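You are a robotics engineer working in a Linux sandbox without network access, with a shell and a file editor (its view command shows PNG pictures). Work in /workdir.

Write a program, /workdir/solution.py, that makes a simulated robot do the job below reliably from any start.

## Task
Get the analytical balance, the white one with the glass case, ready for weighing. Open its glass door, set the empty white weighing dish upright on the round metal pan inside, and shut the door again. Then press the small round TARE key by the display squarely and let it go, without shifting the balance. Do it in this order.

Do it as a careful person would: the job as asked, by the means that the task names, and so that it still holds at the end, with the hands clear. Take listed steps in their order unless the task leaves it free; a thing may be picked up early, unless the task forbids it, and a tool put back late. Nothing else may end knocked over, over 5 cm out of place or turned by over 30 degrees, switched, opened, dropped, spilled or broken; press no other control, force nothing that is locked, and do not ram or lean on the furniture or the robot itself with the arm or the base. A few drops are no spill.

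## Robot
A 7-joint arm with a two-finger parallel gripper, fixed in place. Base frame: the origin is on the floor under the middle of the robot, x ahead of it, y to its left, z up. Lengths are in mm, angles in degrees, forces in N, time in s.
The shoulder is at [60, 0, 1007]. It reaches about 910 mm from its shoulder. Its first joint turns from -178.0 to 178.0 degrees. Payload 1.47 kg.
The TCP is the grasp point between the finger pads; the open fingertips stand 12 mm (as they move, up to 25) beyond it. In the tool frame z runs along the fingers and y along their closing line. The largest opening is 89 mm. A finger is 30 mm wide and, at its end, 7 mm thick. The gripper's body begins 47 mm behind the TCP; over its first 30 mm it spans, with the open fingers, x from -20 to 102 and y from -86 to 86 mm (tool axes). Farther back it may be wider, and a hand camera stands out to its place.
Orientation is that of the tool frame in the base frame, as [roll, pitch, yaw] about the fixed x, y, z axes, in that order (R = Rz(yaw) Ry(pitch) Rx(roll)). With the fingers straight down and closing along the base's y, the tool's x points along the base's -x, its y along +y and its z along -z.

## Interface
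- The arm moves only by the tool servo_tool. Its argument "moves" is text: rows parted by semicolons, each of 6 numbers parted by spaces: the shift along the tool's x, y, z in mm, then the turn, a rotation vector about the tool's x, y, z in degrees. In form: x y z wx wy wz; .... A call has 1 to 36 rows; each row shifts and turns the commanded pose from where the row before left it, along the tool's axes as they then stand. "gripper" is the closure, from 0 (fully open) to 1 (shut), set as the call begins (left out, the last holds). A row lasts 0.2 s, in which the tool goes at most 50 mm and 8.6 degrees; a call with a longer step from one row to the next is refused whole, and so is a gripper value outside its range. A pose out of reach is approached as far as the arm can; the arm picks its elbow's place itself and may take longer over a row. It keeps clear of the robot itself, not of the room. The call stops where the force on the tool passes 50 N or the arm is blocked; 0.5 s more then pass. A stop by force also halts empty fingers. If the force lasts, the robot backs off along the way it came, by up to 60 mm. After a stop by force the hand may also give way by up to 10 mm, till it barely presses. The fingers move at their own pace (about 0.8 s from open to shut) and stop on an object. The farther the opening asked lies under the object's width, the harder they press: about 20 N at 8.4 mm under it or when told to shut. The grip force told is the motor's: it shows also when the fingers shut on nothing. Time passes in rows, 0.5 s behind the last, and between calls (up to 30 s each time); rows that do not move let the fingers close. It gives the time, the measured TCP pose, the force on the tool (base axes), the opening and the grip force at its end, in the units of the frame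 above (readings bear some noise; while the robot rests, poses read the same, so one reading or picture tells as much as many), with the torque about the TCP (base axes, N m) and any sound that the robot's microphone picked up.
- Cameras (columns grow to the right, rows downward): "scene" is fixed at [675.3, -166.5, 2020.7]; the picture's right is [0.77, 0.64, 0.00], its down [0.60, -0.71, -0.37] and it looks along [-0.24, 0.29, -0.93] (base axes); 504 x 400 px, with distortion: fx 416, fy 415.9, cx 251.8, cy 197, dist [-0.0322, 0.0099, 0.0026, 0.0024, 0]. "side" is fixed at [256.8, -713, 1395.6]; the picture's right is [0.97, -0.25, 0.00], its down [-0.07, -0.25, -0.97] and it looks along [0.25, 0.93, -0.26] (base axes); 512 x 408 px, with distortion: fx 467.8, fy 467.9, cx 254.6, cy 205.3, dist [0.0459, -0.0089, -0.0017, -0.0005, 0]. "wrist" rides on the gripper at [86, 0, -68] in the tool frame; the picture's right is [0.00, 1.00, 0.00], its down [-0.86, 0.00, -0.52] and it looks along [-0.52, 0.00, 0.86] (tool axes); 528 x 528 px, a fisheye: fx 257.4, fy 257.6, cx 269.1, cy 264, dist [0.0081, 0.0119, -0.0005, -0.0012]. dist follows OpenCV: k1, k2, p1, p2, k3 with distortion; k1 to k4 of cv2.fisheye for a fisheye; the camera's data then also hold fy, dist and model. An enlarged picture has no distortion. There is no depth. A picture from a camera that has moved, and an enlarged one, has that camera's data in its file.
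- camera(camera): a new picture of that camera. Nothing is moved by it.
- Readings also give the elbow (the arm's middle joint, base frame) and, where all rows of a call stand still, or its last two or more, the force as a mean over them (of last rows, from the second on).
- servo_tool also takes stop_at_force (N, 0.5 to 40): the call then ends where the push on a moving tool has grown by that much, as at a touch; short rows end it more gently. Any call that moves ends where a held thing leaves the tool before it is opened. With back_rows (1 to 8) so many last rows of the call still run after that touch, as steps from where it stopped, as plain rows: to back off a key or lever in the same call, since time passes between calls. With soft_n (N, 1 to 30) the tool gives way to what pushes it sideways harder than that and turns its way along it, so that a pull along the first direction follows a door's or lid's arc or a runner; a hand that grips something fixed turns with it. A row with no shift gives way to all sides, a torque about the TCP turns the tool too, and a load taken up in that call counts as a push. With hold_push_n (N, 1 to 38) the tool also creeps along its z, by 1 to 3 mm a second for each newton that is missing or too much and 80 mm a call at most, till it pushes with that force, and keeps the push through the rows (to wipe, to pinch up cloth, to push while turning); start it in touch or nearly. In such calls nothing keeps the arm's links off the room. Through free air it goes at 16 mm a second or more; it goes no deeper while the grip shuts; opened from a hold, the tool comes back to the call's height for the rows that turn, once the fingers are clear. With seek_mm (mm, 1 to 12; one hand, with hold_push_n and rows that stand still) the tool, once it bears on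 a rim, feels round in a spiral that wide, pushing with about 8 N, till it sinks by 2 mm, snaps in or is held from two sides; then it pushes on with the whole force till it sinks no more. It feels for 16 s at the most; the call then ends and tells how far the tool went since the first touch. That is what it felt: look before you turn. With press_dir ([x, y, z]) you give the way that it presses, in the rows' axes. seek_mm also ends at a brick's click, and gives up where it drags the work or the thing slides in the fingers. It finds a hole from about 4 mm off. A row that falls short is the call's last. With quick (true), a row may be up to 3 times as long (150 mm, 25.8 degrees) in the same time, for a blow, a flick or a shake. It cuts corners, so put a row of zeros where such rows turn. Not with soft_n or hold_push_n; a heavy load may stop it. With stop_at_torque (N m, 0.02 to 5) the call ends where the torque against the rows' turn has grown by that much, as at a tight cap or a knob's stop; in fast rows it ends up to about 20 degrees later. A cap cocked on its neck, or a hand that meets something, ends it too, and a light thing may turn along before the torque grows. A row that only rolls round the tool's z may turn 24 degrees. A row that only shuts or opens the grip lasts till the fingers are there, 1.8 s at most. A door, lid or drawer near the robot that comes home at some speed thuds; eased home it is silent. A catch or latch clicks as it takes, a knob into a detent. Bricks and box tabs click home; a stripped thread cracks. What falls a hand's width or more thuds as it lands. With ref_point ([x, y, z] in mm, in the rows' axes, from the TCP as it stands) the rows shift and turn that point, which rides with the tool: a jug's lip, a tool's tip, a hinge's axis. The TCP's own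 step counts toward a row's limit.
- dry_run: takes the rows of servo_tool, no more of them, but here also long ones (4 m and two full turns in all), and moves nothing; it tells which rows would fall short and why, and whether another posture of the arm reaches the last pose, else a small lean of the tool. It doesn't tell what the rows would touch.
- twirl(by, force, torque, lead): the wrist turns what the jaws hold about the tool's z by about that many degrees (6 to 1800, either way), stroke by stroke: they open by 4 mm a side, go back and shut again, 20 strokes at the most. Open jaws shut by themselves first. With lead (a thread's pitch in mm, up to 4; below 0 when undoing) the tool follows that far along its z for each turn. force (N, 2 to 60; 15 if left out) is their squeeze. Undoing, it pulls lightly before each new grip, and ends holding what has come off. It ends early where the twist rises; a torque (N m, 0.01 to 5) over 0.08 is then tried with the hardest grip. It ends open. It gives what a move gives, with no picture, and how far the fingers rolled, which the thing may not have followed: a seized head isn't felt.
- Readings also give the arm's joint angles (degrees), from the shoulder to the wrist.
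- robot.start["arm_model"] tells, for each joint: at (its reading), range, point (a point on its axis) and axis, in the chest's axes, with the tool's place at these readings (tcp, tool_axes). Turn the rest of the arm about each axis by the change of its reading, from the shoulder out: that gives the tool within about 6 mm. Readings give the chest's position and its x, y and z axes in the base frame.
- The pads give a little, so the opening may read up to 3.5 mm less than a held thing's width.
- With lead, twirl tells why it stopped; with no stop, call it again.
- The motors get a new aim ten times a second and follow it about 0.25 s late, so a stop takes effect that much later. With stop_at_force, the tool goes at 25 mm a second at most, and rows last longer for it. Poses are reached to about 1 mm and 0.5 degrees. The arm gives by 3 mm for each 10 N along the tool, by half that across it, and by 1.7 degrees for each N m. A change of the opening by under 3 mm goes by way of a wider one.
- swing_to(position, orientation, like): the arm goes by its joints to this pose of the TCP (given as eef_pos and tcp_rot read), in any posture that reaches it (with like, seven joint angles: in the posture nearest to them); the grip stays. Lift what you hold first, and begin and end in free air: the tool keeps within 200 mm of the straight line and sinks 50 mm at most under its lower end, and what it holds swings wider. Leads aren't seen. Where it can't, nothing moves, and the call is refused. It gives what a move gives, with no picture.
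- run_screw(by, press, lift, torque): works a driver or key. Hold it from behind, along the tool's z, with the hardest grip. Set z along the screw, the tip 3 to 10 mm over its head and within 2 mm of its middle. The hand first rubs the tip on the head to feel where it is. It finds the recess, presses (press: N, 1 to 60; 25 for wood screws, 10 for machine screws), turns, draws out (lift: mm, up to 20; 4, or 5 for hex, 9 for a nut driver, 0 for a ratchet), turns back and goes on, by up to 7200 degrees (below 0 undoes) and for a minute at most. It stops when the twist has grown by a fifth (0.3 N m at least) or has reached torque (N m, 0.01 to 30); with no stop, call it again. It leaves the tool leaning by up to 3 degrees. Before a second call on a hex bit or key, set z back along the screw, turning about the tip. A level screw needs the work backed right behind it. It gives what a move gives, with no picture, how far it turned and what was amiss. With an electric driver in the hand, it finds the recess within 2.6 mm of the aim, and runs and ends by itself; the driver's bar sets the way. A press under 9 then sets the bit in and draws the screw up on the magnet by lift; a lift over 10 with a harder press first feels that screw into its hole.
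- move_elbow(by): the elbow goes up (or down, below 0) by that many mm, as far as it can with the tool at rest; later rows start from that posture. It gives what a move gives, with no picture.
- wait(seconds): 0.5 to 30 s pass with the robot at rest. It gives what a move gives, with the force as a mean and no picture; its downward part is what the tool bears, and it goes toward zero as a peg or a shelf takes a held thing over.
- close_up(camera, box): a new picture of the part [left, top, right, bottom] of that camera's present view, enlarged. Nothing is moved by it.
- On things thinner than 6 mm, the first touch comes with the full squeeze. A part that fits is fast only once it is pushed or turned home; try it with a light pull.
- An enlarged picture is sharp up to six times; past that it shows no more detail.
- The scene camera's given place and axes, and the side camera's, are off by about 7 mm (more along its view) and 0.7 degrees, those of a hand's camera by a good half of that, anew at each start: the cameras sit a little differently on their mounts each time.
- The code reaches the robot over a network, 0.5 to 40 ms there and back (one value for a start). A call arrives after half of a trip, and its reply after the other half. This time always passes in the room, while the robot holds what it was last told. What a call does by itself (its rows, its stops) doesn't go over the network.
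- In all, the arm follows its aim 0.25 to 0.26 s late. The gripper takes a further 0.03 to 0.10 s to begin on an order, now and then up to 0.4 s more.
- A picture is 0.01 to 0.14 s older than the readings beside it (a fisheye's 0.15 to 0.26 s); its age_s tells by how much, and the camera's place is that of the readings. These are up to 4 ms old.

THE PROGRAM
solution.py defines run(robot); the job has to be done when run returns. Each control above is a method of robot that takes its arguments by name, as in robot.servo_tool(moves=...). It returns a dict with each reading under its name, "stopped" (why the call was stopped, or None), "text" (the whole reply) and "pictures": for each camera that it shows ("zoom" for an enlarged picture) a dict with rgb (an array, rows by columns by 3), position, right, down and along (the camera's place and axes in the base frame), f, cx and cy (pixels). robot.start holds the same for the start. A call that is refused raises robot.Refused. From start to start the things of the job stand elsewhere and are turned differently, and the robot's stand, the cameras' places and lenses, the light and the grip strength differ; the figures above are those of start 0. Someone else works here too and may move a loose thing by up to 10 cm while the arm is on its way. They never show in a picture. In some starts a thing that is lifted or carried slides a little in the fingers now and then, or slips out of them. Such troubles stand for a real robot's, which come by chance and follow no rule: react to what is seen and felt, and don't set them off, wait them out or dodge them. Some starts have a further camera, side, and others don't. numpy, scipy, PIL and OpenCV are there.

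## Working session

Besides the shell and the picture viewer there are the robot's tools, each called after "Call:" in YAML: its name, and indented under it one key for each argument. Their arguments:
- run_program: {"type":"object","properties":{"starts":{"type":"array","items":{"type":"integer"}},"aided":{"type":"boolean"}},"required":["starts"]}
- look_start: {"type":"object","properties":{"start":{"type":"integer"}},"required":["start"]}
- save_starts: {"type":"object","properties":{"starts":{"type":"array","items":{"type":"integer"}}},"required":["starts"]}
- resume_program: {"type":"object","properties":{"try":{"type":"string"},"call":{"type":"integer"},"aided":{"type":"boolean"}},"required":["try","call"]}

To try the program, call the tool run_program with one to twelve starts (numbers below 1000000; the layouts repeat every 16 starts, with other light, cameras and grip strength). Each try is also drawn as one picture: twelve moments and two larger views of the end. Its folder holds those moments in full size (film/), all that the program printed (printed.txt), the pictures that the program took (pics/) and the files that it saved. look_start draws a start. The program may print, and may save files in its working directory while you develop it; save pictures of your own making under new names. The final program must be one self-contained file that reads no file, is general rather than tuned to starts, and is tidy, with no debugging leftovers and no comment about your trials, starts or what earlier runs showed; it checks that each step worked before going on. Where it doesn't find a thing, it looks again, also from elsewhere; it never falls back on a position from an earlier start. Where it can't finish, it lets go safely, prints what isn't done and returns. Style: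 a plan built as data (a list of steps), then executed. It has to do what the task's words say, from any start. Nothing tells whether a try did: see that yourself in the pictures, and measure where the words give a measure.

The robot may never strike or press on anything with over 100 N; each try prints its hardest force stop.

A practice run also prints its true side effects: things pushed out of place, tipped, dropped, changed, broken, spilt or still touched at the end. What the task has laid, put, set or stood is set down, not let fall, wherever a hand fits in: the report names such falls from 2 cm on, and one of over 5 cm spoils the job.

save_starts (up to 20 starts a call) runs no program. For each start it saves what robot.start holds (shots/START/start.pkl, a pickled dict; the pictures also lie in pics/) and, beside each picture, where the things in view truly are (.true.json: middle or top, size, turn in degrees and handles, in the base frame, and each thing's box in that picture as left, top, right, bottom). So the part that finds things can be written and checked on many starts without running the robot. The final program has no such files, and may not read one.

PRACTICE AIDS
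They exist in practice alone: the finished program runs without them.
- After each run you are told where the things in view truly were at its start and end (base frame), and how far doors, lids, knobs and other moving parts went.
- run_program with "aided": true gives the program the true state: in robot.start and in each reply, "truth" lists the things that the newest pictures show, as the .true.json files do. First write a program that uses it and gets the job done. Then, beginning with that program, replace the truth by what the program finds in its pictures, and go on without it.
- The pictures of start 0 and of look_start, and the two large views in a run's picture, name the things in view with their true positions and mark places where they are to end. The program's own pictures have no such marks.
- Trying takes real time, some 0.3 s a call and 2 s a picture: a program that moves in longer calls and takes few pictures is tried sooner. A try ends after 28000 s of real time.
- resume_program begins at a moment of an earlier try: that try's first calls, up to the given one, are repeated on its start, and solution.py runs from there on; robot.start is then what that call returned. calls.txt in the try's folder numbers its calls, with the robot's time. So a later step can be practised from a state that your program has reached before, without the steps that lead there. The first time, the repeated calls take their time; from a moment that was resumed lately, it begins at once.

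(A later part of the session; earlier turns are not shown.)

```bash
cd /workdir && cat src/c_sight.py
```

```text
# ---------------------------------------------------------------- pictures

SURE = 0.65                       # the share of an outline that must show for it to be believed


class View:
    """A picture, with the place and the lens of its camera."""

    GRIPPER_ROWS = 295, 408       # in the wrist picture: where the fingers and the body begin

    def __init__(self, picture, mount=np.eye(4)):
        axes = np.array([picture[name] for name in ("right", "down", "along")], float).T
        self.stated = pose(picture["position"], Rotation.from_matrix(axes).as_rotvec(degrees=True))
        self.mount = mount
        self.focal = np.array([picture["f"], picture.get("fy", picture["f"])])
        self.centre = np.array([picture["cx"], picture["cy"]])
        self.dist = picture.get("dist", np.zeros(5))
        self.fisheye = picture.get("model") == "fisheye"
        rgb = np.asarray(picture["rgb"], np.float32)
        self.rgb = cv2.GaussianBlur(rgb, (0, 0), 0.6)
        if self.fisheye:
            rows, columns = np.indices(rgb.shape[:2])
            hidden = (rows > self.GRIPPER_ROWS[0]) & (self.rgb.max(2) < 70)
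            hidden |= rows > self.GRIPPER_ROWS[1]
            hidden |= np.hypot(columns - self.centre[0], rows - self.centre[1]) > 1.1 * self.focal[0]
            self.rgb[cv2.dilate(hidden.astype(np.uint8), np.ones((3, 3))) > 0] = np.nan

    @property
    def place(self):
        return self.stated @ self.mount

    def project(self, points):
        """Pixels of points in the base frame; those far out of sight land outside the picture."""
        local = apply(inverse(self.place), points)
        across = np.linalg.norm(local[..., :2], axis=-1, keepdims=True) + 1e-9
        way, angle = local[..., :2] / across, np.arctan2(across, local[..., 2:])
        if self.fisheye:
            angle = np.minimum(angle, 1.5)
            flat = way * angle * np.polyval([*self.dist[::-1], 1], angle ** 2)
        else:
            k1, k2, p1, p2, k3 = self.dist
            radius = np.tan(np.minimum(angle, 0.9))
            flat = way * radius
            skew = 2 * (flat @ [p2, p1])[..., None]
            flat = flat * (np.polyval([k3, k2, k1, 1], radius ** 2) + skew) + radius ** 2 * [p2, p1]
        return flat * self.focal + self.centre

    def colours(self, pixels):
        """Colours at a 2-D array of pixels; NaN where nothing of the room is seen."""
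        return cv2.remap(self.rgb, pixels.astype(np.float32), None, cv2.INTER_LINEAR,
                         borderMode=cv2.BORDER_CONSTANT, borderValue=(np.nan,) * 3)

    def flatten(self, frame, xs, ys):
        """The picture as it falls on a grid in the frame's xy plane, and the grid's points."""
        grid = apply(frame, np.stack(np.broadcast_arrays(xs[:, None], ys, 0.0), -1))
        return self.colours(self.project(grid)), grid

    def edges(self, outline, reach):
        """Seeks the outline's edges within reach pixels: normals, pixels, found, in sight."""
        pixels = self.project(outline.points)
        along = self.project(outline.points + 0.1 * outline.ways) - pixels
        along /= np.linalg.norm(along, axis=1, keepdims=True) + 1e-12
        normals = np.c_[along[:, 1], -along[:, 0]]
        offsets = np.arange(-reach - 1, reach + 1.1, 0.25)
        lines = pixels[:, None] + offsets[:, None] * normals[:, None]
        profile = np.mean([self.colours(lines + k * along[:, None]) for k in (-1.5, 0, 1.5)], (0, 3))
        slope = gaussian_filter1d(profile, 1.5, axis=1, order=1, truncate=3) * 4
        seen = np.isfinite(slope[:, len(offsets) // 2])
        sign = outline.contrast[:, None]
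        slope = np.where(sign == 0, abs(slope), sign * slope)
        before, here, after = slope[:, :-2], slope[:, 1:-1], slope[:, 2:]
        peaks = (here > before) & (here >= after) & (here > 2)
        merit = np.where(peaks, here, 0) * np.exp(-0.8 * (offsets[1:-1] / reach) ** 2)
        best = np.arange(len(pixels)), merit.argmax(1)
        found = peaks[best]
        bend = np.where(found, before[best] - 2 * here[best] + after[best], -1)
        shift = np.where(found, offsets[1:-1][best[1]] + (before[best] - after[best]) / bend / 8, 0)
        return normals, pixels + shift[:, None] * normals, found, seen


# Points on edges, the way each edge runs, and whether its left side is the brighter (1), the
# darker (-1) or either (0).
Outline = namedtuple("Outline", "points ways contrast")


def straight(a, b, count, contrast):
    a, b = np.array(a, float), np.array(b, float)
    points = a + np.linspace(0.08, 0.92, count)[:, None] * (b - a)
    return Outline(points, np.tile((b - a) / np.linalg.norm(b - a), (count, 1)), np.full(count, contrast))


def ring(centre, radius, count, contrast, middle=0.0, span=360.0):
    angles = np.radians(middle + span * ((np.arange(count) + 0.5) / count - 0.5))[:, None]
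    out, on = np.cos(angles) * X + np.sin(angles) * Y, np.cos(angles) * Y - np.sin(angles) * X
    return Outline(centre + radius * out, on, np.full(count, contrast))


def oblong(span, contrast):
    """The near, right, far and left sides of a field on the panel."""
    near, far, half = span
    corners = [(near, half, 0), (near, -half, 0), (far, -half, 0), (far, half, 0)]
    return [straight(corners[k], corners[(k + 1) % 4], (14, 8)[k % 2], contrast) for k in range(4)]


def joined(frame, outlines):
    points, ways, contrast = (np.concatenate(part) for part in zip(*outlines))
    return Outline(apply(frame, points), ways @ frame[:3, :3].T, contrast)


def fit_edges(views, shape, guess, spread, reaches):
    """Adjusts numbers till the outline shape(numbers, view) lies on the edges in the views.

    Gives the numbers and, for each view, the share of the outline in sight that is borne out.
    """
    guess = numbers = np.array(guess, float)

    def misfits(numbers):
        outlines = (shape(numbers, view) for view in views)
        return [((view.project(outline.points) - pixels) * normals).sum(1)[found]
                for view, outline, (normals, pixels, found, _) in zip(views, outlines, marks)]

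    for reach in reaches:
        marks = [view.edges(shape(numbers, view), reach) for view in views]
        scale = max(reach / 6, 0.4)

        def cost(numbers):
            off = np.concatenate(misfits(numbers)) / scale
            return np.r_[np.sign(off) * np.sqrt(np.log1p(off ** 2)), (numbers - guess) / spread]

        numbers = least_squares(cost, numbers, xtol=1e-4, ftol=1e-4).x
    return numbers, np.array([np.sum(abs(off) < 1) / max(seen.sum(), len(seen) / 2)
                              for off, (*_, seen) in zip(misfits(numbers), marks)])


def summits(score, count, apart):
    """The indices of the highest places in a map, no two of them close together."""
    score, places = np.nan_to_num(score, nan=-np.inf), []
    rows, columns = np.indices(score.shape)
    for _ in range(count):
        place = np.unravel_index(score.argmax(), score.shape)
        places.append(place)
        score = np.where(np.hypot(rows - place[0], columns - place[1]) < apart, -np.inf, score)
    return places


# ---------------------------------------------------------------- seeing the balance

def balance_outline(balance, view):
    """The edges of the balance that show sharply from where the view's camera is."""
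    eye = apply(inverse(balance), view.stated[:3, 3])
    x, y, _ = apply(inverse(PANEL), eye)
    near, _, half = PANEL_SPAN
    sharp = x > near, y > -half, True, y < half
    sides = [side for side, shows in zip(oblong(PANEL_SPAN, 1), sharp) if shows]
    panel = joined(PANEL, sides + oblong(DISPLAY_SPAN, -1) + [ring(KEY, KEY_RADIUS, 16, -1)])
    pan = ring(PAN_TOP * Z, PAN_RADIUS, 20, -1, np.degrees(np.arctan2(-eye[1], -eye[0])), 160)
    return joined(balance, [panel, pan])


def fit_balance(views, balance, spread, reaches, mount_spread=None):
    """Refines the balance's frame; with mount_spread also how the views' camera is mounted."""
    mount = views[0].mount
    outlines = {view: balance_outline(balance, view) for view in views}

    def moved(numbers):
        return balance @ pose(numbers[:3], numbers[3] * Z)

    def shape(numbers, view):
        if mount_spread is not None:
            view.mount = mount @ pose(numbers[4:7], numbers[7:])
        return joined(moved(numbers) @ inverse(balance), [outlines[view]])

    spread = np.r_[spread, () if mount_spread is None else mount_spread]
    numbers, support = fit_edges(views, shape, np.zeros(len(spread)), spread, reaches)
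    return moved(numbers), support


def spot_balance(view, bench):
    """Finds the balance anywhere in a view by its green display: its frame and the support."""
    near, far, half = DISPLAY_SPAN
    middle, cell = apply(PANEL, (near + far) / 2 * X), 4.0
    rgb, grid = view.flatten(pose((bench + middle[2]) * Z), np.arange(-500, 1200, cell),
                             np.arange(-1100, 1100, cell))
    green = np.nan_to_num((rgb @ [-0.5, 1, -0.5]) / (rgb.mean(2) + 60)).astype(np.float32)
    u, v = (np.indices((45, 45)) - 22) * cell
    yaws, scores = np.arange(0, 180, 6), []
    for c, s in zip(np.cos(np.radians(yaws)), np.sin(np.radians(yaws))):
        beyond = np.maximum(abs(c * u + s * v) - (far - near) / 2, abs(c * v - s * u) - half)
        inside, around = beyond < 0, (beyond >= 0) & (beyond < 20)
        scores.append(cv2.filter2D(green, -1, inside / inside.sum() - around / around.sum()))
    fits = []
    for place in summits(np.max(scores, 0), 3, 60 / cell):
        yaw = yaws[np.argmax([score[place] for score in scores])]
        for flip in (0, 180):
            guess = pose(grid[place], (yaw + flip) * Z) @ pose(-middle)
            balance, support = fit_balance([view], guess, (20, 20, 20, 10), (6, 4, 2))
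            fits.append((balance, support[0]))
    return max(fits, key=lambda fit: fit[1])


def handle_outline(balance, angle, view):
    """The two flanks of the door handle's bar."""
    middle = apply(balance @ door_turn(angle), HANDLE)
    left = np.cross(Z, middle - view.place[:3, 3])
    left *= HANDLE_RADIUS / np.linalg.norm(left)
    return joined(np.eye(4), [straight(middle + side * (left + 24 * Z), middle + side * (left - 24 * Z), 10, 1)
                              for side in (-1, 1)])


def spot_door(views, balance, low=-1.0, high=101.0):
    """The door's opening angle, told by where its handle is, and the support."""
    def shape(numbers, view):
        return handle_outline(balance, numbers[0], view)

    angles = np.arange(low, high, 0.5)
    borne = [np.mean([view.edges(shape([angle], view), 1)[2] for view in views]) for angle in angles]
    fits = [fit_edges(views, shape, [angles[k]], 3, (2, 1.5))
            for k, _ in summits(np.c_[borne], 3, 5)]
    (angle,), support = max(fits, key=lambda fit: fit[1].mean())
    return angle, support.max()


def display_look(view, balance):
    """The figures on the display, as a map of how much darker they are than its ground."""
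    near, far, half = DISPLAY_SPAN
    rgb, _ = view.flatten(balance @ PANEL, np.arange(near + 3, far - 3), np.arange(3 - half, half - 3))
    grey = cv2.GaussianBlur(rgb.mean(2), (0, 0), 1)
    ink, ground = np.nanpercentile(grey, (3, 80))
    return (ground - grey) / (ground - ink)


# ---------------------------------------------------------------- seeing the dish and the beaker

def roundness(view, frame, radius, xs, ys):
    """For each point of a grid in the frame's plane: how well a circle's edge shows around it."""
    cell = xs[1] - xs[0]
    size = int(radius / cell) + 3
    margin = cell * np.arange(1, size + 1)
    wide = [np.r_[axis[0] - margin[::-1], axis, axis[-1] + margin] for axis in (xs, ys)]
    rgb, _ = view.flatten(frame, *wide)
    du, dv = np.nan_to_num(np.gradient(rgb.mean(2), cell))
    slant = (du + 1j * dv) ** 2 / (du ** 2 + dv ** 2 + 1.5 ** 2)
    u, v = (np.indices((2 * size + 1,) * 2) - size) * cell
    band = np.exp(-((np.hypot(u, v) - radius) / cell) ** 2)
    kernel = band / band.sum() * np.exp(2j * np.arctan2(v, u))
    score = cv2.filter2D(slant.real, -1, kernel.real) + cv2.filter2D(slant.imag, -1, kernel.imag)
    return score[size:-size, size:-size]


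def spot_rings(views, frame, radius, xs, ys, count):
    """Centres in the frame's plane of the circles that show best in the views, with their scores."""
    score = np.mean([roundness(view, frame, radius, xs, ys) for view in views], 0)
    return [(frame @ pose((xs[i], ys[j], 0)), score[i, j])
            for i, j in summits(score, count, 30 / (xs[1] - xs[0]))]


def fit_dish(views, dish, spread, reaches):
    """Refines the dish's frame (the middle of its foot) by its rim; gives it and the support."""
    rim = ring(DISH_HEIGHT * Z, DISH_RADIUS, 48, 0)

    def moved(numbers):
        tip = pose(DISH_HEIGHT * Z + numbers[:3], (*numbers[3:], 0))
        return dish @ tip @ pose(-DISH_HEIGHT * Z)

    numbers, support = fit_edges(views, lambda numbers, view: joined(moved(numbers), [rim]),
                                 np.zeros(5), spread, reaches)
    return moved(numbers), support.mean()
```

```bash
cd /workdir && cat src/d_move.py
```

```text
# ---------------------------------------------------------------- moving the arm

Pace = namedtuple("Pace", "mm degrees touch")       # a row's length; the push (N) that stops it
BRISK, GENTLE = Pace(28, 6, None), Pace(12, 2.5, None)
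WARY, FEELING = Pace(5, 2, 4.0), Pace(0.5, 0.5, 1.5)
WIDE = 89.0
ROOMY = 40.0                                        # ease beyond this is not worth a detour


class Arm:
    """Moves the tool, and keeps the last readings and the pose that it is aiming at."""

    def __init__(self, robot):
        self.robot, self.chain = robot, Chain(robot.start)
        self.note(robot.start)
        self.aim = self.pose

    def note(self, reply):
        self.pose = pose(reply["eef_pos"])
        self.pose[:3, :3] = Rotation.from_euler("xyz", reply["tcp_rot"], degrees=True).as_matrix()
        self.joints = np.array(reply["joint angles"], float)
        self.force = np.array(reply.get("mean force", reply["force"]), float)
        self.opening, self.stopped, self.told = reply["opening"], reply["stopped"], reply["text"]

    def settle(self):
        """Lets the arm come to rest; the next move starts from where it then is."""
        self.note(self.robot.wait(seconds=0.5))
        self.aim = self.pose

    def run_rows(self, steps, **options):
        """Sends one row for each pose. Tells why the arm stopped short, or None."""
        for first in range(0, len(steps), 36):
            rows = []
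            for T in steps[first:first + 36]:
                D, self.aim = inverse(self.aim) @ T, T
                rows.append(" ".join(f"{value:.4f}" for value in (*D[:3, 3], *turn_of(D))))
            self.note(self.robot.servo_tool(moves="; ".join(rows), **options))
            why = self.hindrance()
            if why:
                self.settle()
                return why
        return None

    def hindrance(self):
        if "leant" in self.told:
            return "the arm leant on something"
        behind = np.linalg.norm(self.pose[:3, 3] - self.aim[:3, 3])
        return self.stopped or (f"the tool fell short by {behind:.0f} mm" if behind > 12 else None)

    def try_move(self, poses, pace):
        options = {"stop_at_force": pace.touch} if pace.touch else {}
        return self.run_rows(densify([self.aim, *poses], pace.mm, pace.degrees), **options)

    def move(self, poses, pace):
        why = self.try_move(poses, pace)
        if why:
            raise Trouble(f"a move was cut short: {why}")

    def grip(self, opening):
        closure = float(np.clip(1 - opening / WIDE, 0, 1))
        self.note(self.robot.servo_tool(moves="0 0 0 0 0 0", gripper=closure))

    def swing(self, T, posture):
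        angles = Rotation.from_matrix(T[:3, :3]).as_euler("xyz", degrees=True)
        self.note(self.robot.swing_to(position=T[:3, 3].tolist(), orientation=angles.tolist(),
                                      like=posture.tolist()))
        self.aim = T
        why = self.hindrance()
        if why:
            self.settle()
            raise Trouble(f"a swing was cut short: {why}")

    def roll_toward(self, goal):
        """Turns the last joint alone, till the camera is on the same side as in the goal pose."""
        x, y, _ = self.aim[:3, :3].T @ goal[:3, 0]
        sense = np.sign(self.chain.axes[6] @ self.chain.tool[:3, 2])
        angle = (self.joints[6] + sense * np.degrees(np.arctan2(y, x)) + 180) % 360 - 180
        angle = np.clip(angle, *(self.chain.limits[6] + [20, -20]))
        for step in np.linspace(self.joints[6], angle, 4)[1:]:
            roll = pose(turn=sense * (step - self.joints[6]) * Z)
            self.swing(self.aim @ roll, np.r_[self.joints[:6], step])

    def best_swivel(self, obstacles, route, later=()):
        """The elbow's swing that leaves most room along a route, and then along a later one.

        Gives the ease along the first route and the postures that the swing goes through.
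        """
        arcs = [np.r_[[self.joints], self.chain.swivel(self.joints, sense, 16)] for sense in (-1, 1)]
        Q = np.concatenate(arcs)
        at_rest = self.chain.ease(Q, self.aim, obstacles).reshape(2, -1)
        at_rest[at_rest >= at_rest[0, 0]] = np.inf
        ease, Q = self.chain.ease_along(Q, self.aim, route)
        ease = np.minimum(ease.reshape(2, -1), np.minimum.accumulate(at_rest, 1))
        ahead = np.minimum(ease, self.chain.ease_along(Q, route[-1][0], later)[0].reshape(2, -1))
        merit = np.minimum(ease, ROOMY) + np.clip(ahead, -20, ROOMY) - 0.8 * np.arange(len(arcs[0]))
        side, k = np.unravel_index(merit.argmax(), merit.shape)
        return ease[side, k], arcs[side][1:k + 1]

    def make_room(self, obstacles, route, later=()):
        """Swings the elbow, with the tool at rest, to where it best keeps clear along a route."""
        with suppress(self.robot.Refused):
            for posture in self.best_swivel(obstacles, route, later)[1]:
                self.swing(self.aim, posture)
        (ease,), _ = self.chain.ease_along(self.joints[None], self.aim, route)
        if ease < 0:
            raise Trouble("no posture of the arm keeps clear on the way")
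        return ease
```

```bash
cd /workdir && cat src/e_job.py; cat dev_log.py
```

```text
# ---------------------------------------------------------------- the job's poses and state

STANDBY = hand((-230, -60, 400), 0, 50)
HIGH_RIGHT = hand((-210, -190, 385), 15, 45)
INSPECT = hand((-215, -30, 230), 0, 48)
FROM_RIGHT = hand((-200, -160, 260), 35, 38)
SURVEY = (STANDBY, FROM_RIGHT, hand((-200, 50, 250), -35, 42), hand((-200, -40, 240), 0, 66), INSPECT)
LOOKOUTS = (hand((-230, -160, 300), -25, 50), hand((-200, -330, 260), -20, 50),
            hand((-120, -300, 260), 10, 35), hand((-230, -60, 400), 35, 40))

DOOR_HOME, DOOR_AJAR, DOOR_WIDE = -1.5, 42.0, 98.0      # the handle serves between the first two
GIVE = 0.15                                  # mm that the arm yields for each newton

DISH_PITCH, DISH_OPENING = 50.0, 70.0
GRIP_HEIGHT, CARRY_HEIGHT, ENTRY_HEIGHT, PORCH = 26.0, 145.0, 125.0, -152.0
INTO_CASE = [hand((x, 0, z), 0, DISH_PITCH) for x, z in
             ((PORCH, CARRY_HEIGHT), (PORCH, ENTRY_HEIGHT), (0, ENTRY_HEIGHT), (0, PAN_TOP + GRIP_HEIGHT))]
FINGERTIP = 25.0                             # beyond the TCP, with the fingers shut


class Job:
    """What is known of the scene. Its moves take poses in the balance's frame."""

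    def __init__(self, robot):
        self.robot, self.arm = robot, Arm(robot)
        self.mount = np.eye(4)               # the wrist camera's offset from its stated place
        self.balance = None                  # the balance's frame, in the base frame
        self.door = 0.0                      # the door's opening angle
        self.beakers = []                    # frames of what may be a beaker, in the base frame
        self.way_out = []                    # poses that lead the hand back to free air
        self.free_opening = WIDE             # the opening with which it goes that way
        self.put_back = []                   # poses that lead a held dish back to the bench
        self.empty_look = self.loaded_look = None

    def look(self, camera="wrist"):
        self.arm.settle()
        picture = self.robot.camera(camera=camera)["pictures"][camera]
        return View(picture, self.mount if camera == "wrist" else np.eye(4))

    def here(self):
        return inverse(self.balance) @ self.arm.aim

    def obstacles(self, door=None):
        leaf = self.balance @ door_turn(self.door if door is None else door)
        return ([Obstacle(self.balance, *box) for box in (BENCH_BOX, *BALANCE_BOXES)]
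                + [Obstacle(leaf, *box) for box in DOOR_BOXES]
                + [Obstacle(beaker @ pose(turn=angle * Z), *BEAKER_SLAB)
                   for beaker in self.beakers for angle in (0, 60, 120)])

    def route(self, poses, door=None):
        obstacles = self.obstacles(door)
        return [(self.balance @ T, obstacles) for T in poses]

    def prepare(self, route, later=()):
        return self.arm.make_room(self.obstacles(), route, later)

    def go(self, poses, pace=BRISK):
        for T in poses:
            self.arm.move([self.balance @ T], pace)

    def travel(self, poses):
        if not np.allclose(self.here(), poses[-1], atol=0.01):
            self.prepare(self.route(poses))
            self.go(poses)

    def withdraw(self):
        while self.way_out:
            self.go(self.way_out[:1], GENTLE if len(self.way_out) > 1 else BRISK)
            del self.way_out[0]

    def let_go(self):
        """Sets down whatever is held, opens the hand and takes it back to free air."""
        self.arm.settle()
        if self.put_back and holds_dish(self.arm):
            self.go(self.put_back[:-1], GENTLE)
            self.arm.try_move([self.balance @ self.put_back[-1]], WARY)
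            self.way_out = [raised(self.here(), CARRY_HEIGHT - GRIP_HEIGHT), LOOKOUTS[0]]
        self.put_back = []
        self.arm.grip(self.free_opening)
        self.withdraw()

    def track_balance(self, view):
        """Makes sure that the balance is where it was, and follows it if it is not."""
        balance, (support,) = fit_balance([view], self.balance, (5, 5, 0.3, 2), (5, 3, 2))
        if support < SURE:
            balance, support = spot_balance(view, self.balance[2, 3])
        if support < SURE:
            raise Trouble("the balance is not seen")
        corners = [(-180, -100, 60), (-180, 100, 60), (0, 0, 74)]
        if abs(apply(balance, corners) - apply(self.balance, corners)).max() > 3:
            self.balance = balance


# ---------------------------------------------------------------- finding the balance

def find_balance(job):
    """Looks through the cameras as they are, then with the arm turned to either side."""
    arm = job.arm
    views = [View(picture) for picture in job.robot.start["pictures"].values()]
    arm.move([raised(arm.aim, max(0.0, BENCH_GUESS + 420 - arm.aim[2, 3]))], BRISK)
    for heading in (-50, 0, 50, None):
        balance, support = max((spot_balance(view, BENCH_GUESS) for view in views), key=lambda fit: fit[1])
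        if support >= SURE:
            job.balance = balance
            return
        if heading is not None:
            turn = pose(arm.chain.points[0], (heading - arm.joints[0]) * Z) @ pose(-arm.chain.points[0])
            arm.swing(turn @ arm.aim, np.r_[heading, arm.joints[1:]])
            views = [job.look(camera) for camera in job.robot.start["pictures"]]
    raise Trouble("no camera shows the balance's display")


def survey_balance(job):
    """Views from several sides fix both the balance's frame and the wrist camera's mount."""
    job.arm.grip(WIDE)
    job.arm.roll_toward(job.balance @ STANDBY)
    job.travel([STANDBY])
    views = [job.look()]
    balance, support = spot_balance(views[0], job.balance[2, 3])
    if support < SURE:
        find_balance(job)
        raise Trouble("the balance is not where it was first seen")
    job.balance = balance
    job.prepare(job.route(SURVEY[1:]))
    for T in SURVEY[1:]:
        job.go([T])
        views.append(job.look())
    balance, support = fit_balance(views, balance, (10, 10, 10, 3), (14, 9, 5, 3, 2, 2), (5, 5, 7, 0.5, 0.5, 0.5))
    if np.sort(support)[1] < SURE:
        raise Trouble("the views of the balance do not agree")
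    job.balance, job.mount = balance, views[0].mount
    job.empty_look = display_look(views[-1], balance)
    job.door, _ = spot_door(views, balance)
    if job.door < 2:
        job.door = 0.0


# ---------------------------------------------------------------- the door

def to_handle(angle):
    """Poses that lead from above to a grip on the handle, with the door at this angle."""
    way = hand((-170, -75, 385), 0.8 * angle, 48), hand((-160, -75, 292), 0, 55), hand((-122, -75, 292), 0, 55)
    return [door_turn(angle) @ T for T in way]


def to_edge(angle):
    """Poses that bring the fingers down astride the door's top edge. The hand keeps its heading
    there, so the arm need not follow the door round toward the robot's own mast."""
    spot = pose(apply(door_turn(angle), DOOR_EDGE), 20 * Z)
    return [spot @ hand((-5.7, 0, height), 0, 45) for height in (46, 13)]


# A way to have the door: its poses, the opening on the way, the one while it is led, the range in
# which the opening must then read, and the angle by which the door trails the hand.
Hold = namedtuple("Hold", "poses loose tight reads play")
HANDLE_HOLD, EDGE_HOLD = Hold(to_handle, 34, 0, (4, 14), 0.0), Hold(to_edge, 50, 23, (19, 28), 1.2)


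def lead_door(job, hold, goal):
    """Takes the door, leads it round its hinge to the goal angle and lets it go.

    Between stretches the hand gives way to what the hinge does not take; the last stretch is slow
    and ends at a touch.
    """
    arm, start, relief = job.arm, job.door, np.zeros(3)
    sense = np.sign(goal - start)
    end = goal + sense * hold.play
    near_end = end - sense * min(4.5, abs(end - start) / 2)
    stops = [*np.linspace(start, near_end, int(abs(near_end - start) / 12) + 2), end]

    def having(angle):
        return job.balance @ pose(door_turn(angle)[:3, :3] @ relief) @ hold.poses(angle)[-1]

    def way_out(angle):
        return [*hold.poses(angle)[-2::-1], STANDBY]

    *way_in, grasp = hold.poses(start)
    job.travel([STANDBY])
    job.prepare(job.route(way_in) + [(having(angle), job.obstacles(angle)) for angle in stops]
                + job.route(way_out(end), goal))
    arm.grip(hold.loose)
    job.go(way_in)
    job.way_out, job.free_opening = way_out(start), hold.loose
    arm.settle()
    job.go([grasp], WARY)
    arm.settle()
    unloaded = arm.force
    arm.grip(hold.tight)
    for here, there in zip(stops, stops[1:]):
        if not hold.reads[0] < arm.opening < hold.reads[1]:
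            raise Trouble(f"the fingers are {arm.opening:.0f} mm apart, so they do not have the door")
        load = (job.balance @ door_turn(here))[:3, :3].T @ (arm.force - unloaded)
        if np.linalg.norm(load) > 15:
            raise Trouble(f"the door resists with {np.linalg.norm(load):.0f} N")
        relief += GIVE * load * (0, 1, 1) * (abs(load) > 2)
        angles = np.linspace(here, there, 28 if there == end else 8)
        guard = {"stop_at_force": 3.5} if there == end else {}
        why = arm.run_rows([having(angle) for angle in angles[1:]], **guard)
        reached = min(angles, key=lambda angle: np.linalg.norm(having(angle) - arm.aim))
        job.door, job.way_out = max(0.0, reached - sense * hold.play), way_out(reached)
        if why and not guard:
            raise Trouble(f"the door's swing was cut short: {why}")
    arm.grip(hold.loose)
    job.withdraw()


def open_door(job):
    if job.door < DOOR_AJAR - 5:
        lead_door(job, HANDLE_HOLD, DOOR_AJAR)
    lead_door(job, EDGE_HOLD, DOOR_WIDE)


def shut_door(job):
    if job.door > DOOR_AJAR + 5:
        lead_door(job, EDGE_HOLD, DOOR_AJAR)
    lead_door(job, HANDLE_HOLD, DOOR_HOME)


def see_door(job):
    """Looks at the handle from two sides, and goes by what it sees if that is not as expected."""
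    views = []
    for T in (STANDBY, HIGH_RIGHT):
        job.travel([T])
        views.append(job.look())
    job.track_balance(views[0])
    angle, support = spot_door(views, job.balance, job.door - 3, job.door + 3)
    if support < 0.5:
        angle, support = spot_door(views, job.balance)
    if support < 0.5:
        raise Trouble("the door's handle is not seen")
    if abs(angle - job.door) > 1:
        job.door = angle
    return views


def check_open(job):
    see_door(job)
    if job.door < DOOR_WIDE - 4:
        raise Trouble(f"the door is open by only {job.door:.0f} degrees")


def check_shut(job):
    see_door(job)
    if job.door > 1:
        raise Trouble(f"the door is still open by {job.door:.0f} degrees")


# ---------------------------------------------------------------- the dish

def holds_dish(arm):
    return DISH_OPENING + 2 < arm.opening < 2 * DISH_RADIUS + 4


def seek_dish(job):
    """Finds the dish and any beaker on the bench, looking from more places till it does."""
    xs, ys = np.arange(-250, 300, 2.0), np.arange(-800, 800, 2.0)
    views = [job.look()]
    for lookout in LOOKOUTS:
        job.travel([lookout])
        views = [views[-1], job.look()]
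        rims = spot_rings(views, raised(job.balance, DISH_HEIGHT), DISH_RADIUS, xs, ys, 3)
        fits = [fit_dish(views, raised(rim, -DISH_HEIGHT), (3, 3, 1, 1, 1), (3, 2)) for rim, _ in rims]
        dish, support = max(fits, key=lambda fit: fit[1])
        if support >= 0.6:
            rims = spot_rings(views, raised(job.balance, BEAKER_HEIGHT), BEAKER_RADIUS, xs, ys, 5)
            job.beakers = [raised(rim, -BEAKER_HEIGHT) for rim, score in rims if score > 0.25
                           and np.linalg.norm(rim[:2, 3] - dish[:2, 3]) > 75 and abs((inverse(job.balance) @ rim)[1, 3]) > 140]
            return dish
    raise Trouble("the dish is not seen")


def see_dish_near(job, dish):
    """Looks at the dish anew from where the hand is; it may have been moved."""
    view = job.look()
    span = np.arange(-130, 131, 2.0)
    rims = spot_rings([view], raised(dish, DISH_HEIGHT), DISH_RADIUS, span, span, 2)
    fits = [fit_dish([view], raised(rim, -DISH_HEIGHT), (3, 3, 0.3, 0.3, 0.3), (4, 2)) for rim, _ in rims]
    dish, support = max(fits, key=lambda fit: fit[1])
    if support < 0.5:
        raise Trouble("the dish is no longer where it was")
    return dish


def over_dish(job, dish, yaw, height):
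    x, y, _ = apply(inverse(job.balance), dish[:3, 3])
    return hand((x, y, height), yaw, DISH_PITCH)


def best_yaw(job, dish):
    """The heading from which the open hand has most room around the dish."""
    obstacles, merits = job.obstacles()[1:], {}
    for yaw in range(-75, 91, 15):
        poses = [over_dish(job, dish, yaw, height) for height in (GRIP_HEIGHT, 80, CARRY_HEIGHT)]
        room = hand_gap([job.balance @ T for T in poses], WIDE, obstacles)
        merits[yaw] = min(room, 30) - 0.1 * abs(yaw + 10)
    for yaw in sorted(merits, key=merits.get, reverse=True):
        route = job.route(way_to(job, over_dish(job, dish, yaw, CARRY_HEIGHT)) + [over_dish(job, dish, yaw, GRIP_HEIGHT)])
        if merits[yaw] > -10 and job.arm.best_swivel(job.obstacles(), route)[0] > 10:
            return yaw
    raise Trouble("there is no room for the hand at the dish")


def porch_side(T):
    """The pose moved to the lane that runs along in front of the case."""
    return pose((PORCH - T[0, 3]) * X) @ T


def way_to(job, T):
    """Poses that lead from here to T round the front of the case."""
    beside = max(job.here()[1, 3], T[1, 3]) < -150
    return [T] if beside and job.here()[2, 3] < 200 else [porch_side(T), T]


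def pick_dish(job):
    arm = job.arm
    arm.grip(WIDE)
    job.free_opening = WIDE
    dish = seek_dish(job)
    for _ in range(4):
        yaw, aimed = best_yaw(job, dish), dish
        hover = over_dish(job, dish, yaw, CARRY_HEIGHT)
        way = way_to(job, hover)
        job.prepare(job.route([*way, over_dish(job, dish, yaw, GRIP_HEIGHT), hover]),
                    job.route([porch_side(hover), *INTO_CASE]))
        job.go(way)
        job.way_out = [hover, porch_side(hover), LOOKOUTS[0]]
        for height, pace, slack in ((62, GENTLE, 10), (GRIP_HEIGHT, WARY, 4), (None, None, 4)):
            dish = see_dish_near(job, dish)
            if np.linalg.norm(dish[:2, 3] - aimed[:2, 3]) > slack:
                break
            if height is None:
                arm.grip(DISH_OPENING)
                if not holds_dish(arm):
                    raise Trouble(f"the fingers shut to {arm.opening:.0f} mm, so not on the dish")
                job.put_back = [hover, job.here()]
                job.go([hover], GENTLE)
                return
            aimed = dish
            job.go([over_dish(job, dish, yaw, height)], pace)
        job.go([hover], GENTLE)
    raise Trouble("the dish does not stay where it is seen")


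def dish_in_hand(job):
    """Where the middle of the held dish's rim is, in the tool's frame."""
    view = job.look()
    if not holds_dish(job.arm):
        raise Trouble("the dish has left the fingers")
    dish = pose(job.arm.pose[:3, 3] - GRIP_HEIGHT * Z)
    dish, support = fit_dish([view], dish, (5, 5, 5, 5, 5), (20, 10, 5, 2))
    if support < 0.3:
        raise Trouble("the dish does not show between the fingers")
    return apply(inverse(job.arm.pose) @ dish, DISH_HEIGHT * Z)


def place_dish(job):
    arm = job.arm
    before, porch, inside, _ = INTO_CASE
    lane = [porch_side(job.here()), before]
    job.prepare(job.route(lane), job.route(INTO_CASE))
    for T, pace in zip([*lane, porch, inside], (GENTLE, GENTLE, GENTLE, WARY)):
        if T is porch:
            job.prepare(job.route([*INTO_CASE[1:], inside, porch, INSPECT]))
        job.put_back.insert(0, job.here())
        job.way_out = [job.here(), INSPECT]
        job.go([T], pace)
    job.way_out.insert(0, inside)
    rim = inside[:3, :3] @ dish_in_hand(job)
    down = hand((PAN_TOP + DISH_HEIGHT) * Z - rim, 0, DISH_PITCH)
    job.go([raised(down, 5)], WARY)
    arm.settle()
    arm.try_move([job.balance @ raised(down, -0.5)], FEELING)
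    job.put_back = []
    arm.grip(WIDE)
    job.way_out = [raised(down, 10), raised(inside, 8), raised(porch, 8), INSPECT]
    job.withdraw()


def load_dish(job):
    pick_dish(job)
    place_dish(job)


def check_loaded(job):
    job.travel([INSPECT])
    view = job.look()
    pan = raised(job.balance, PAN_TOP)
    span = np.arange(-50, 51, 2.0)
    (rim, _), = spot_rings([view], raised(pan, DISH_HEIGHT), DISH_RADIUS, span, span, 1)
    dish, support = fit_dish([view], raised(rim, -DISH_HEIGHT), (3, 3, 0.5, 0.5, 0.5), (3, 2))
    off = np.linalg.norm(dish[:2, 3] - pan[:2, 3])
    job.loaded_look = display_look(view, job.balance)
    if support < 0.4 or off > PAN_RADIUS - DISH_FOOT - 7:
        raise Trouble("the dish is not seen standing in the middle of the pan")


# ---------------------------------------------------------------- the TARE key

def over_key(gap):
    """The pose with the shut fingers square to the key, their tips this far from it."""
    return hand(apply(PANEL, KEY + (FINGERTIP + gap) * Z), 0, 90 + turn_of(PANEL)[1])


def press_tare(job):
    arm = job.arm
    job.travel([INSPECT])
    job.prepare(job.route([over_key(45), over_key(0), over_key(45), INSPECT]))
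    arm.grip(0)
    job.go([over_key(45)])
    job.way_out, job.free_opening = [over_key(45), INSPECT], 0.0
    arm.settle()
    job.go([over_key(5)], WARY)
    arm.settle()
    press = densify([arm.aim, job.balance @ over_key(4), job.balance @ over_key(-6)], 0.4, 1)
    back = [press[-1] @ pose(-height * Z) for height in (5, 10, 15)]
    arm.run_rows(press + back, stop_at_force=3.5, back_rows=len(back))
    job.withdraw()
    arm.grip(WIDE)


def check_tared(job):
    look = display_look(job.look(), job.balance)
    like_empty, like_loaded = (np.nanmean((look - other) ** 2) for other in (job.empty_look, job.loaded_look))
    if not like_empty < like_loaded:
        raise Trouble("the display has not gone back to zero")


def stand_back(job):
    job.travel([STANDBY])


# ---------------------------------------------------------------- the plan

Step = namedtuple("Step", "name actions tries")

PLAN = [
    Step("find the balance", (find_balance,), 1),
    Step("measure where the balance stands", (survey_balance,), 3),
    Step("open the glass door", (open_door, check_open), 3),
    Step("set the dish on the pan", (load_dish, check_loaded), 5),
    Step("shut the glass door", (shut_door, check_shut), 3),
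    Step("press TARE", (press_tare, check_tared), 3),
    Step("take the hand clear", (stand_back,), 2),
]


def carry_out(job, step):
    for _ in range(step.tries):
        try:
            for action in step.actions:
                action(job)
            return True
        except (Trouble, job.robot.Refused) as trouble:
            print(f"Could not {step.name}: {trouble}.")
        try:
            job.let_go()
        except (Trouble, job.robot.Refused) as trouble:
            print(f"Could not back away: {trouble}.")
    return False


def run(robot):
    job = Job(robot)
    for number, step in enumerate(PLAN):
        if not carry_out(job, step):
            print("Not done:", "; ".join(left.name for left in PLAN[number:]) + ".")
            return
        print(f"Done: {step.name}.")


# ======== development logging (not part of the program)
import time as _time
np.set_printoptions(precision=1, suppress=True, linewidth=200)
_S = {'truth': {}, 'n': 0}
class _Spy:
    def __init__(s, robot):
        s.r = robot; s.start = robot.start; s.Refused = robot.Refused; s.keep(robot.start)
    def keep(s, reply):
        for t in reply.get('truth', []): _S['truth'][t['name']] = t
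    def __getattr__(s, name):
        def call(**kw):
            _S['n'] += 1
            try: reply = getattr(s.r, name)(**kw)
            except s.Refused as e:
                print('   #%d REFUSED' % _S['n'], name, e, kw if name != 'servo_tool' else ''); raise
            s.keep(reply)
            if 'eef_pos' in reply:
                known = ('t:', 'eef_pos', 'tcp_rot', 'force', 'moment', 'opening', 'gripper_force', 'joint angles', 'elbow', 'chest', 'mean force', 'joints allow')
                extra = [l for l in reply['text'].split('\n') if l and not l.startswith(known)]
                job = _S.get('job'); F = np.array(reply.get('mean force', reply['force']))
                if extra or reply['stopped'] or np.linalg.norm(F) > 3.5 or _S.get('verbose'):
                    B = job.balance if job and job.balance is not None else np.eye(4)
                    print('   #%d %s t%.0f at' % (_S['n'], name, reply['t']), apply(inverse(B), reply['eef_pos']), 'F', B[:3, :3].T @ F, 'open', reply['opening'], reply['stopped'] or '', extra)
            return reply
        return call
def _wrap(name, show):
    f = globals()[name]
    def g(*a, **k):
        out = f(*a, **k); show(out, *a); return out
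    globals()[name] = g
def _true_balance():
    p = _S['truth'].get('analytical balance pan')
    return None if p is None else pose((p['top'][0], p['top'][1], 900), p['yaw'] * Z)
def _show_balance(out, views, *a):
    B = _true_balance()
    if len(a) > 3 or a[1][2] < 1:
        D = inverse(B if B is not None else a[0]) @ out[0]
        print('   #%d balance' % _S['n'], 'err' if B is not None else 'moved', np.round(D[:3, 3], 2), '%.2f' % turn_of(D)[2], np.round(out[1], 2).tolist(), views[0].mount[:3, 3] if len(a) > 3 else '')
def _show_dish(out, views, *a):
    t = _S['truth'].get('weighing dish'); B = _S['job'].balance
    err = '' if t is None else B[:3, :3].T @ (apply(out[0], 12 * Z) - t['centre'])
    print('   #%d dish' % _S['n'], apply(inverse(B), out[0][:3, 3]), 'tilt %.0f support %.2f' % (np.degrees(np.arccos(min(1, out[0][2, 2]))), out[1]), 'err', err, '' if t is None else t.get('tilt'))
def _show_rings(out, views, frame, radius, *a):
    B = _S['job'].balance
    t = [apply(inverse(B), t['centre'])[:2] for k, t in _S['truth'].items() if 'beaker' in k]
    print('   #%d rings' % _S['n'], radius, [(apply(inverse(B), T[:3, 3])[:2].round().tolist(), round(float(s), 2)) for T, s in out], t if radius == BEAKER_RADIUS else '')
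_wrap('fit_balance', _show_balance); _wrap('fit_dish', _show_dish); _wrap('spot_rings', _show_rings)
_wrap('spot_door', lambda out, *a: print('   #%d door %.1f support %.2f true' % (_S['n'], *out), _S['truth'].get('analytical balance door', {}).get('now')))
_wrap('best_yaw', lambda out, *a: print('   yaw', out))
_mr = Arm.make_room
def _make_room(self, *a):
    n = _S['n']; e = _mr(self, *a)
    if e < 35 or _S['n'] > n: print('   #%d ease %.0f after %d swings' % (_S['n'], e, _S['n'] - n), self.joints.round())
    return e
Arm.make_room = _make_room
_ji = Job.__init__
def _init(self, robot): _ji(self, robot); _S['job'] = self
Job.__init__ = _init
_run = run
def run(robot):
    t = _time.time(); _run(_Spy(robot)); print('real %.0f s' % (_time.time() - t))
```

```bash
cd /workdir && ls runs runs/007_start6 runs/007_start6/pics | head -120; cat runs/007_start6/printed.txt | cut -c1-230 | tail -50; cat vis.py | head -40; cat topdown.py | head -30
```

```text
runs:
002_start3
003_start5
005_start3
005_start5
006_start2
006_start5
007_start0
007_start1
007_start11
007_start12
007_start13
007_start14
007_start3
007_start4
007_start6
007_start7
007_start8
007_start9

runs/007_start6:
calls.txt
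film
film.png
pics
printed.txt
solution.py

runs/007_start6/pics:
000_scene.json
000_scene.png
000_side.json
000_side.png
000_wrist.json
000_wrist.png
010_wrist.json
010_wrist.png
021_wrist.json
021_wrist.png
025_wrist.json
025_wrist.png
028_wrist.json
028_wrist.png
032_wrist.json
032_wrist.png
078_wrist.json
078_wrist.png
081_wrist.json
081_wrist.png
085_wrist.json
085_wrist.png
088_wrist.json
088_wrist.png
094_wrist.json
094_wrist.png
098_wrist.json
098_wrist.png
101_wrist.json
101_wrist.png
111_wrist.json
111_wrist.png
114_wrist.json
114_wrist.png
121_wrist.json
121_wrist.png
125_wrist.json
125_wrist.png
128_wrist.json
128_wrist.png
137_wrist.json
137_wrist.png
140_wrist.json
140_wrist.png
147_wrist.json
147_wrist.png
150_wrist.json
150_wrist.png
154_wrist.json
154_wrist.png
163_wrist.json
163_wrist.png
166_wrist.json
166_wrist.png
174_wrist.json
174_wrist.png
177_wrist.json
177_wrist.png
180_wrist.json
180_wrist.png
189_wrist.json
189_wrist.png
192_wrist.json
192_wrist.png
200_wrist.json
200_wrist.png
203_wrist.json
203_wrist.png
207_wrist.json
207_wrist.png
   #115 dish [40.7 31.5  0.4] tilt 1 support 0.35 err [127.4 270.8   0.2] 0
   #115 rings 39.5 [([-24.0, -16.0], 0.74), ([40.0, -380.0], 0.61), ([-122.0, -226.0], 0.56), ([68.0, -798.0], 0.45), ([-30.0, -414.0], 0.4)] [array([  40.1, -379.9])]
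   yaw -15
   #117 ease 87 after 2 swings [ 51. -52. -32. 128. -30.  59.   7.]
   #121 rings 39.7 [([-88.0, -241.0], 0.7), ([-108.0, -181.0], 0.38)] 
   #121 dish [ -87.6 -240.2    1.5] tilt 1 support 0.98 err [-1.2 -0.9  1.4] 0
   #121 dish [-107.2 -183.5    1.8] tilt 1 support 0.53 err [-20.8  55.9   1.6] 0
   #124 rings 39.7 [([-88.0, -240.0], 0.52), ([-18.0, -316.0], 0.27)] 
   #124 dish [ -87.5 -240.6    0.5] tilt 1 support 0.93 err [-1.1 -1.2  0.4] 0
   #124 dish [ -18.  -316.1    2.2] tilt 1 support 0.25 err [ 68.4 -76.7   2. ] 0
   #127 rings 39.7 [([-101.0, -247.0], 0.33), ([-75.0, -231.0], 0.23)] 
   #127 dish [-101.1 -247.3    0.2] tilt 1 support 0.29 err [-14.7  -8.    0.1] 0
   #127 dish [ -74.1 -230.8    0.6] tilt 1 support 0.24 err [12.2  8.6  0.4] 0
Could not set the dish on the pan: the dish is no longer where it was.
   #138 rings 39.7 [([-88.0, -240.0], 0.93), ([26.0, -476.0], 0.5), ([42.0, 32.0], 0.42)] 
   #138 dish [ -88.  -239.6    1.9] tilt 1 support 1.00 err [-1.6 -0.2  1.7] 0
   #138 dish [  25.2 -472.8    0.7] tilt 2 support 0.48 err [ 111.4 -233.5    0.5] 0
   #138 dish [40.8 30.7  0.4] tilt 1 support 0.35 err [127.4 270.    0.2] 0
   #138 rings 39.5 [([-24.0, -16.0], 0.71), ([40.0, -380.0], 0.61), ([-122.0, -226.0], 0.56), ([68.0, -798.0], 0.46), ([-28.0, -414.0], 0.41)] [array([  40.1, -379.9])]
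   yaw -15
   #141 ease 88 after 3 swings [ 50. -52. -32. 128. -29.  59.   6.]
   #145 rings 39.7 [([-88.0, -242.0], 0.7), ([-108.0, -186.0], 0.35)] 
   #145 dish [ -87.5 -240.6    1.4] tilt 1 support 1.00 err [-1.1 -1.1  1.3] 0
   #145 dish [-106.8 -186.4    1.4] tilt 1 support 0.46 err [-20.4  53.1   1.3] 0
   #148 rings 39.7 [([-87.0, -241.0], 0.52), ([-17.0, -315.0], 0.26)] 
   #148 dish [ -87.6 -240.8    0.7] tilt 1 support 1.00 err [-1.2 -1.4  0.5] 0
   #148 dish [ -17.2 -314.9    2.7] tilt 1 support 0.17 err [ 69.2 -75.5   2.5] 0
   #151 rings 39.7 [([-96.0, -255.0], 0.32), ([-24.0, -315.0], 0.24)] 
   #151 dish [ -95.5 -255.     0.6] tilt 1 support 0.42 err [ -9.2 -15.6   0.4] 0
   #151 dish [ -23.7 -314.5    1.9] tilt 1 support 0.21 err [ 62.7 -75.1   1.8] 0
Could not set the dish on the pan: the dish is no longer where it was.
   #162 rings 39.7 [([-88.0, -240.0], 0.93), ([26.0, -476.0], 0.5), ([42.0, 34.0], 0.43)] 
   #162 dish [ -87.9 -239.4    1.8] tilt 1 support 1.00 err [-1.5 -0.   1.6] 0
   #162 dish [  26.3 -480.     1.3] tilt 3 support 0.51 err [ 112.2 -240.7    1.1] 0
   #162 dish [40.  32.5  0.3] tilt 1 support 0.39 err [126.7 271.8   0.1] 0
   #162 rings 39.5 [([-24.0, -16.0], 0.72), ([40.0, -380.0], 0.63), ([-118.0, -218.0], 0.56), ([68.0, -798.0], 0.46), ([-28.0, -414.0], 0.41)] [array([  40.1, -379.9])]
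   yaw -15
   #165 ease 87 after 3 swings [ 49. -52. -32. 129. -28.  58.   6.]
   #169 rings 39.7 [([-88.0, -241.0], 0.69), ([-108.0, -187.0], 0.36)] 
   #169 dish [ -87.2 -240.3    1.3] tilt 1 support 0.92 err [-0.9 -0.9  1.2] 0
   #169 dish [-107.9 -187.4    1.4] tilt 1 support 0.49 err [-21.5  52.    1.3] 0
   #172 rings 39.7 [([-87.0, -240.0], 0.53), ([-17.0, -314.0], 0.26)] 
   #172 dish [ -87.4 -240.5    0.7] tilt 1 support 0.91 err [-1.  -1.1  0.5] 0
   #172 dish [ -17.5 -315.     2.5] tilt 1 support 0.21 err [ 68.9 -75.6   2.4] 0
   #175 rings 39.7 [([-95.0, -255.0], 0.3), ([-23.0, -315.0], 0.23)] 
   #175 dish [ -95.4 -254.4    0.5] tilt 1 support 0.33 err [ -9.1 -15.    0.4] 0
   #175 dish [ -23.7 -314.4    1.9] tilt 1 support 0.21 err [ 62.7 -75.1   1.7] 0
Could not set the dish on the pan: the dish is no longer where it was.
Not done: set the dish on the pan; shut the glass door; press TARE; take the hand clear.
real 382 s
import numpy as np, cv2, json, pickle
from scipy.spatial.transform import Rotation as Rot
def load(f):
    p=json.load(open(f[:-4]+'.json')); p['rgb']=cv2.imread(f)[:,:,::-1].copy(); return p
def camT(p):
    T=np.eye(4); R=np.array([p['right'],p['down'],p['along']],float).T
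    U,_,V=np.linalg.svd(R); T[:3,:3]=U@V; T[:3,3]=p['position']; return T
def proj(p,P,T=None):
    T=camT(p) if T is None else T
    Q=(np.atleast_2d(P)-T[:3,3])@T[:3,:3]
    fx,fy=p['f'],p.get('fy',p['f']); d=p.get('dist')
    if p.get('model')=='fisheye':
        r=np.hypot(Q[:,0],Q[:,1])+1e-9; th=np.arctan2(r,Q[:,2])
        s=th*(1+d[0]*th**2+d[1]*th**4+d[2]*th**6+d[3]*th**8)/r; x,y=Q[:,0]*s,Q[:,1]*s
    else:
        z=np.maximum(Q[:,2],1e-3); x,y=Q[:,0]/z,Q[:,1]/z
        if d is not None:
            r2=x*x+y*y; k=1+d[0]*r2+d[1]*r2**2+d[4]*r2**3
            x,y=x*k+2*d[2]*x*y+d[3]*(r2+2*x*x), y*k+d[2]*(r2+2*y*y)+2*d[3]*x*y
    return np.c_[fx*x+p['cx'],fy*y+p['cy']]
def rays(p,uv,T=None):
    T=camT(p) if T is None else T
    uv=np.atleast_2d(uv).astype(float); K=np.array([[p['f'],0,p['cx']],[0,p.get('fy',p['f']),p['cy']],[0,0,1.]])
    if p.get('model')=='fisheye': n=cv2.fisheye.undistortPoints(uv[:,None],K,np.array(p['dist'],float))[:,0]
    else: n=cv2.undistortPoints(uv[:,None],K,np.array(p.get('dist',[0]*5),float))[:,0]
    d=np.c_[n,np.ones(len(n))]@T[:3,:3].T
    return T[:3,3],d/np.linalg.norm(d,axis=1)[:,None]
def onplane(p,uv,p0,n,T=None):
    o,d=rays(p,uv,T); n=np.array(n,float); return o+d*(((np.array(p0)-o)@n)/(d@n))[:,None]
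from vis import *; from devlib import *; from mont import mont; import glob
def truth(s):
    T={}
    for f in glob.glob(f'shots/{s%16}/pics/*.true.json'):
        for t in json.load(open(f))['things']: T[t['name']]=t
    p=T['analytical balance pan']; return frame(p['top'][0],p['top'][1],p['yaw']),T
if __name__=='__main__':
    ims=[]
    for s in range(16):
        B,T=truth(s); Bi=np.linalg.inv(B)
        print(s,'shoulder',(Bi@[60,0,0,1])[:2].round(),{k:(Bi@[*t['centre'],1])[:3].round().tolist() for k,t in T.items() if 'balance' not in k})
        if s>=16: continue
        p=load(f'shots/{s}/pics/000_scene.png')
        xs=np.arange(400,-400,-2.5); ys=np.arange(300,-850,-2.5); Y,X=np.meshgrid(ys,xs)
        P=np.c_[X.ravel(),Y.ravel(),np.full(X.size,900),np.ones(X.size)]@B.T
        uv=proj(p,P[:,:3]).reshape(*X.shape,2).astype(np.float32)
        im=cv2.remap(p['rgb'][:,:,::-1],uv[...,0],uv[...,1],cv2.INTER_CUBIC)
        for x in range(-300,400,100):
            for y in range(-800,300,100): cv2.circle(im,(int((300-y)/2.5),int((400-x)/2.5)),2 if x and y else 3,(0,0,255) if x and y else (255,0,0),-1)
        ims.append(im)
    cv2.imwrite('my/m.png',mont(ims,4,labels=range(16)))
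```

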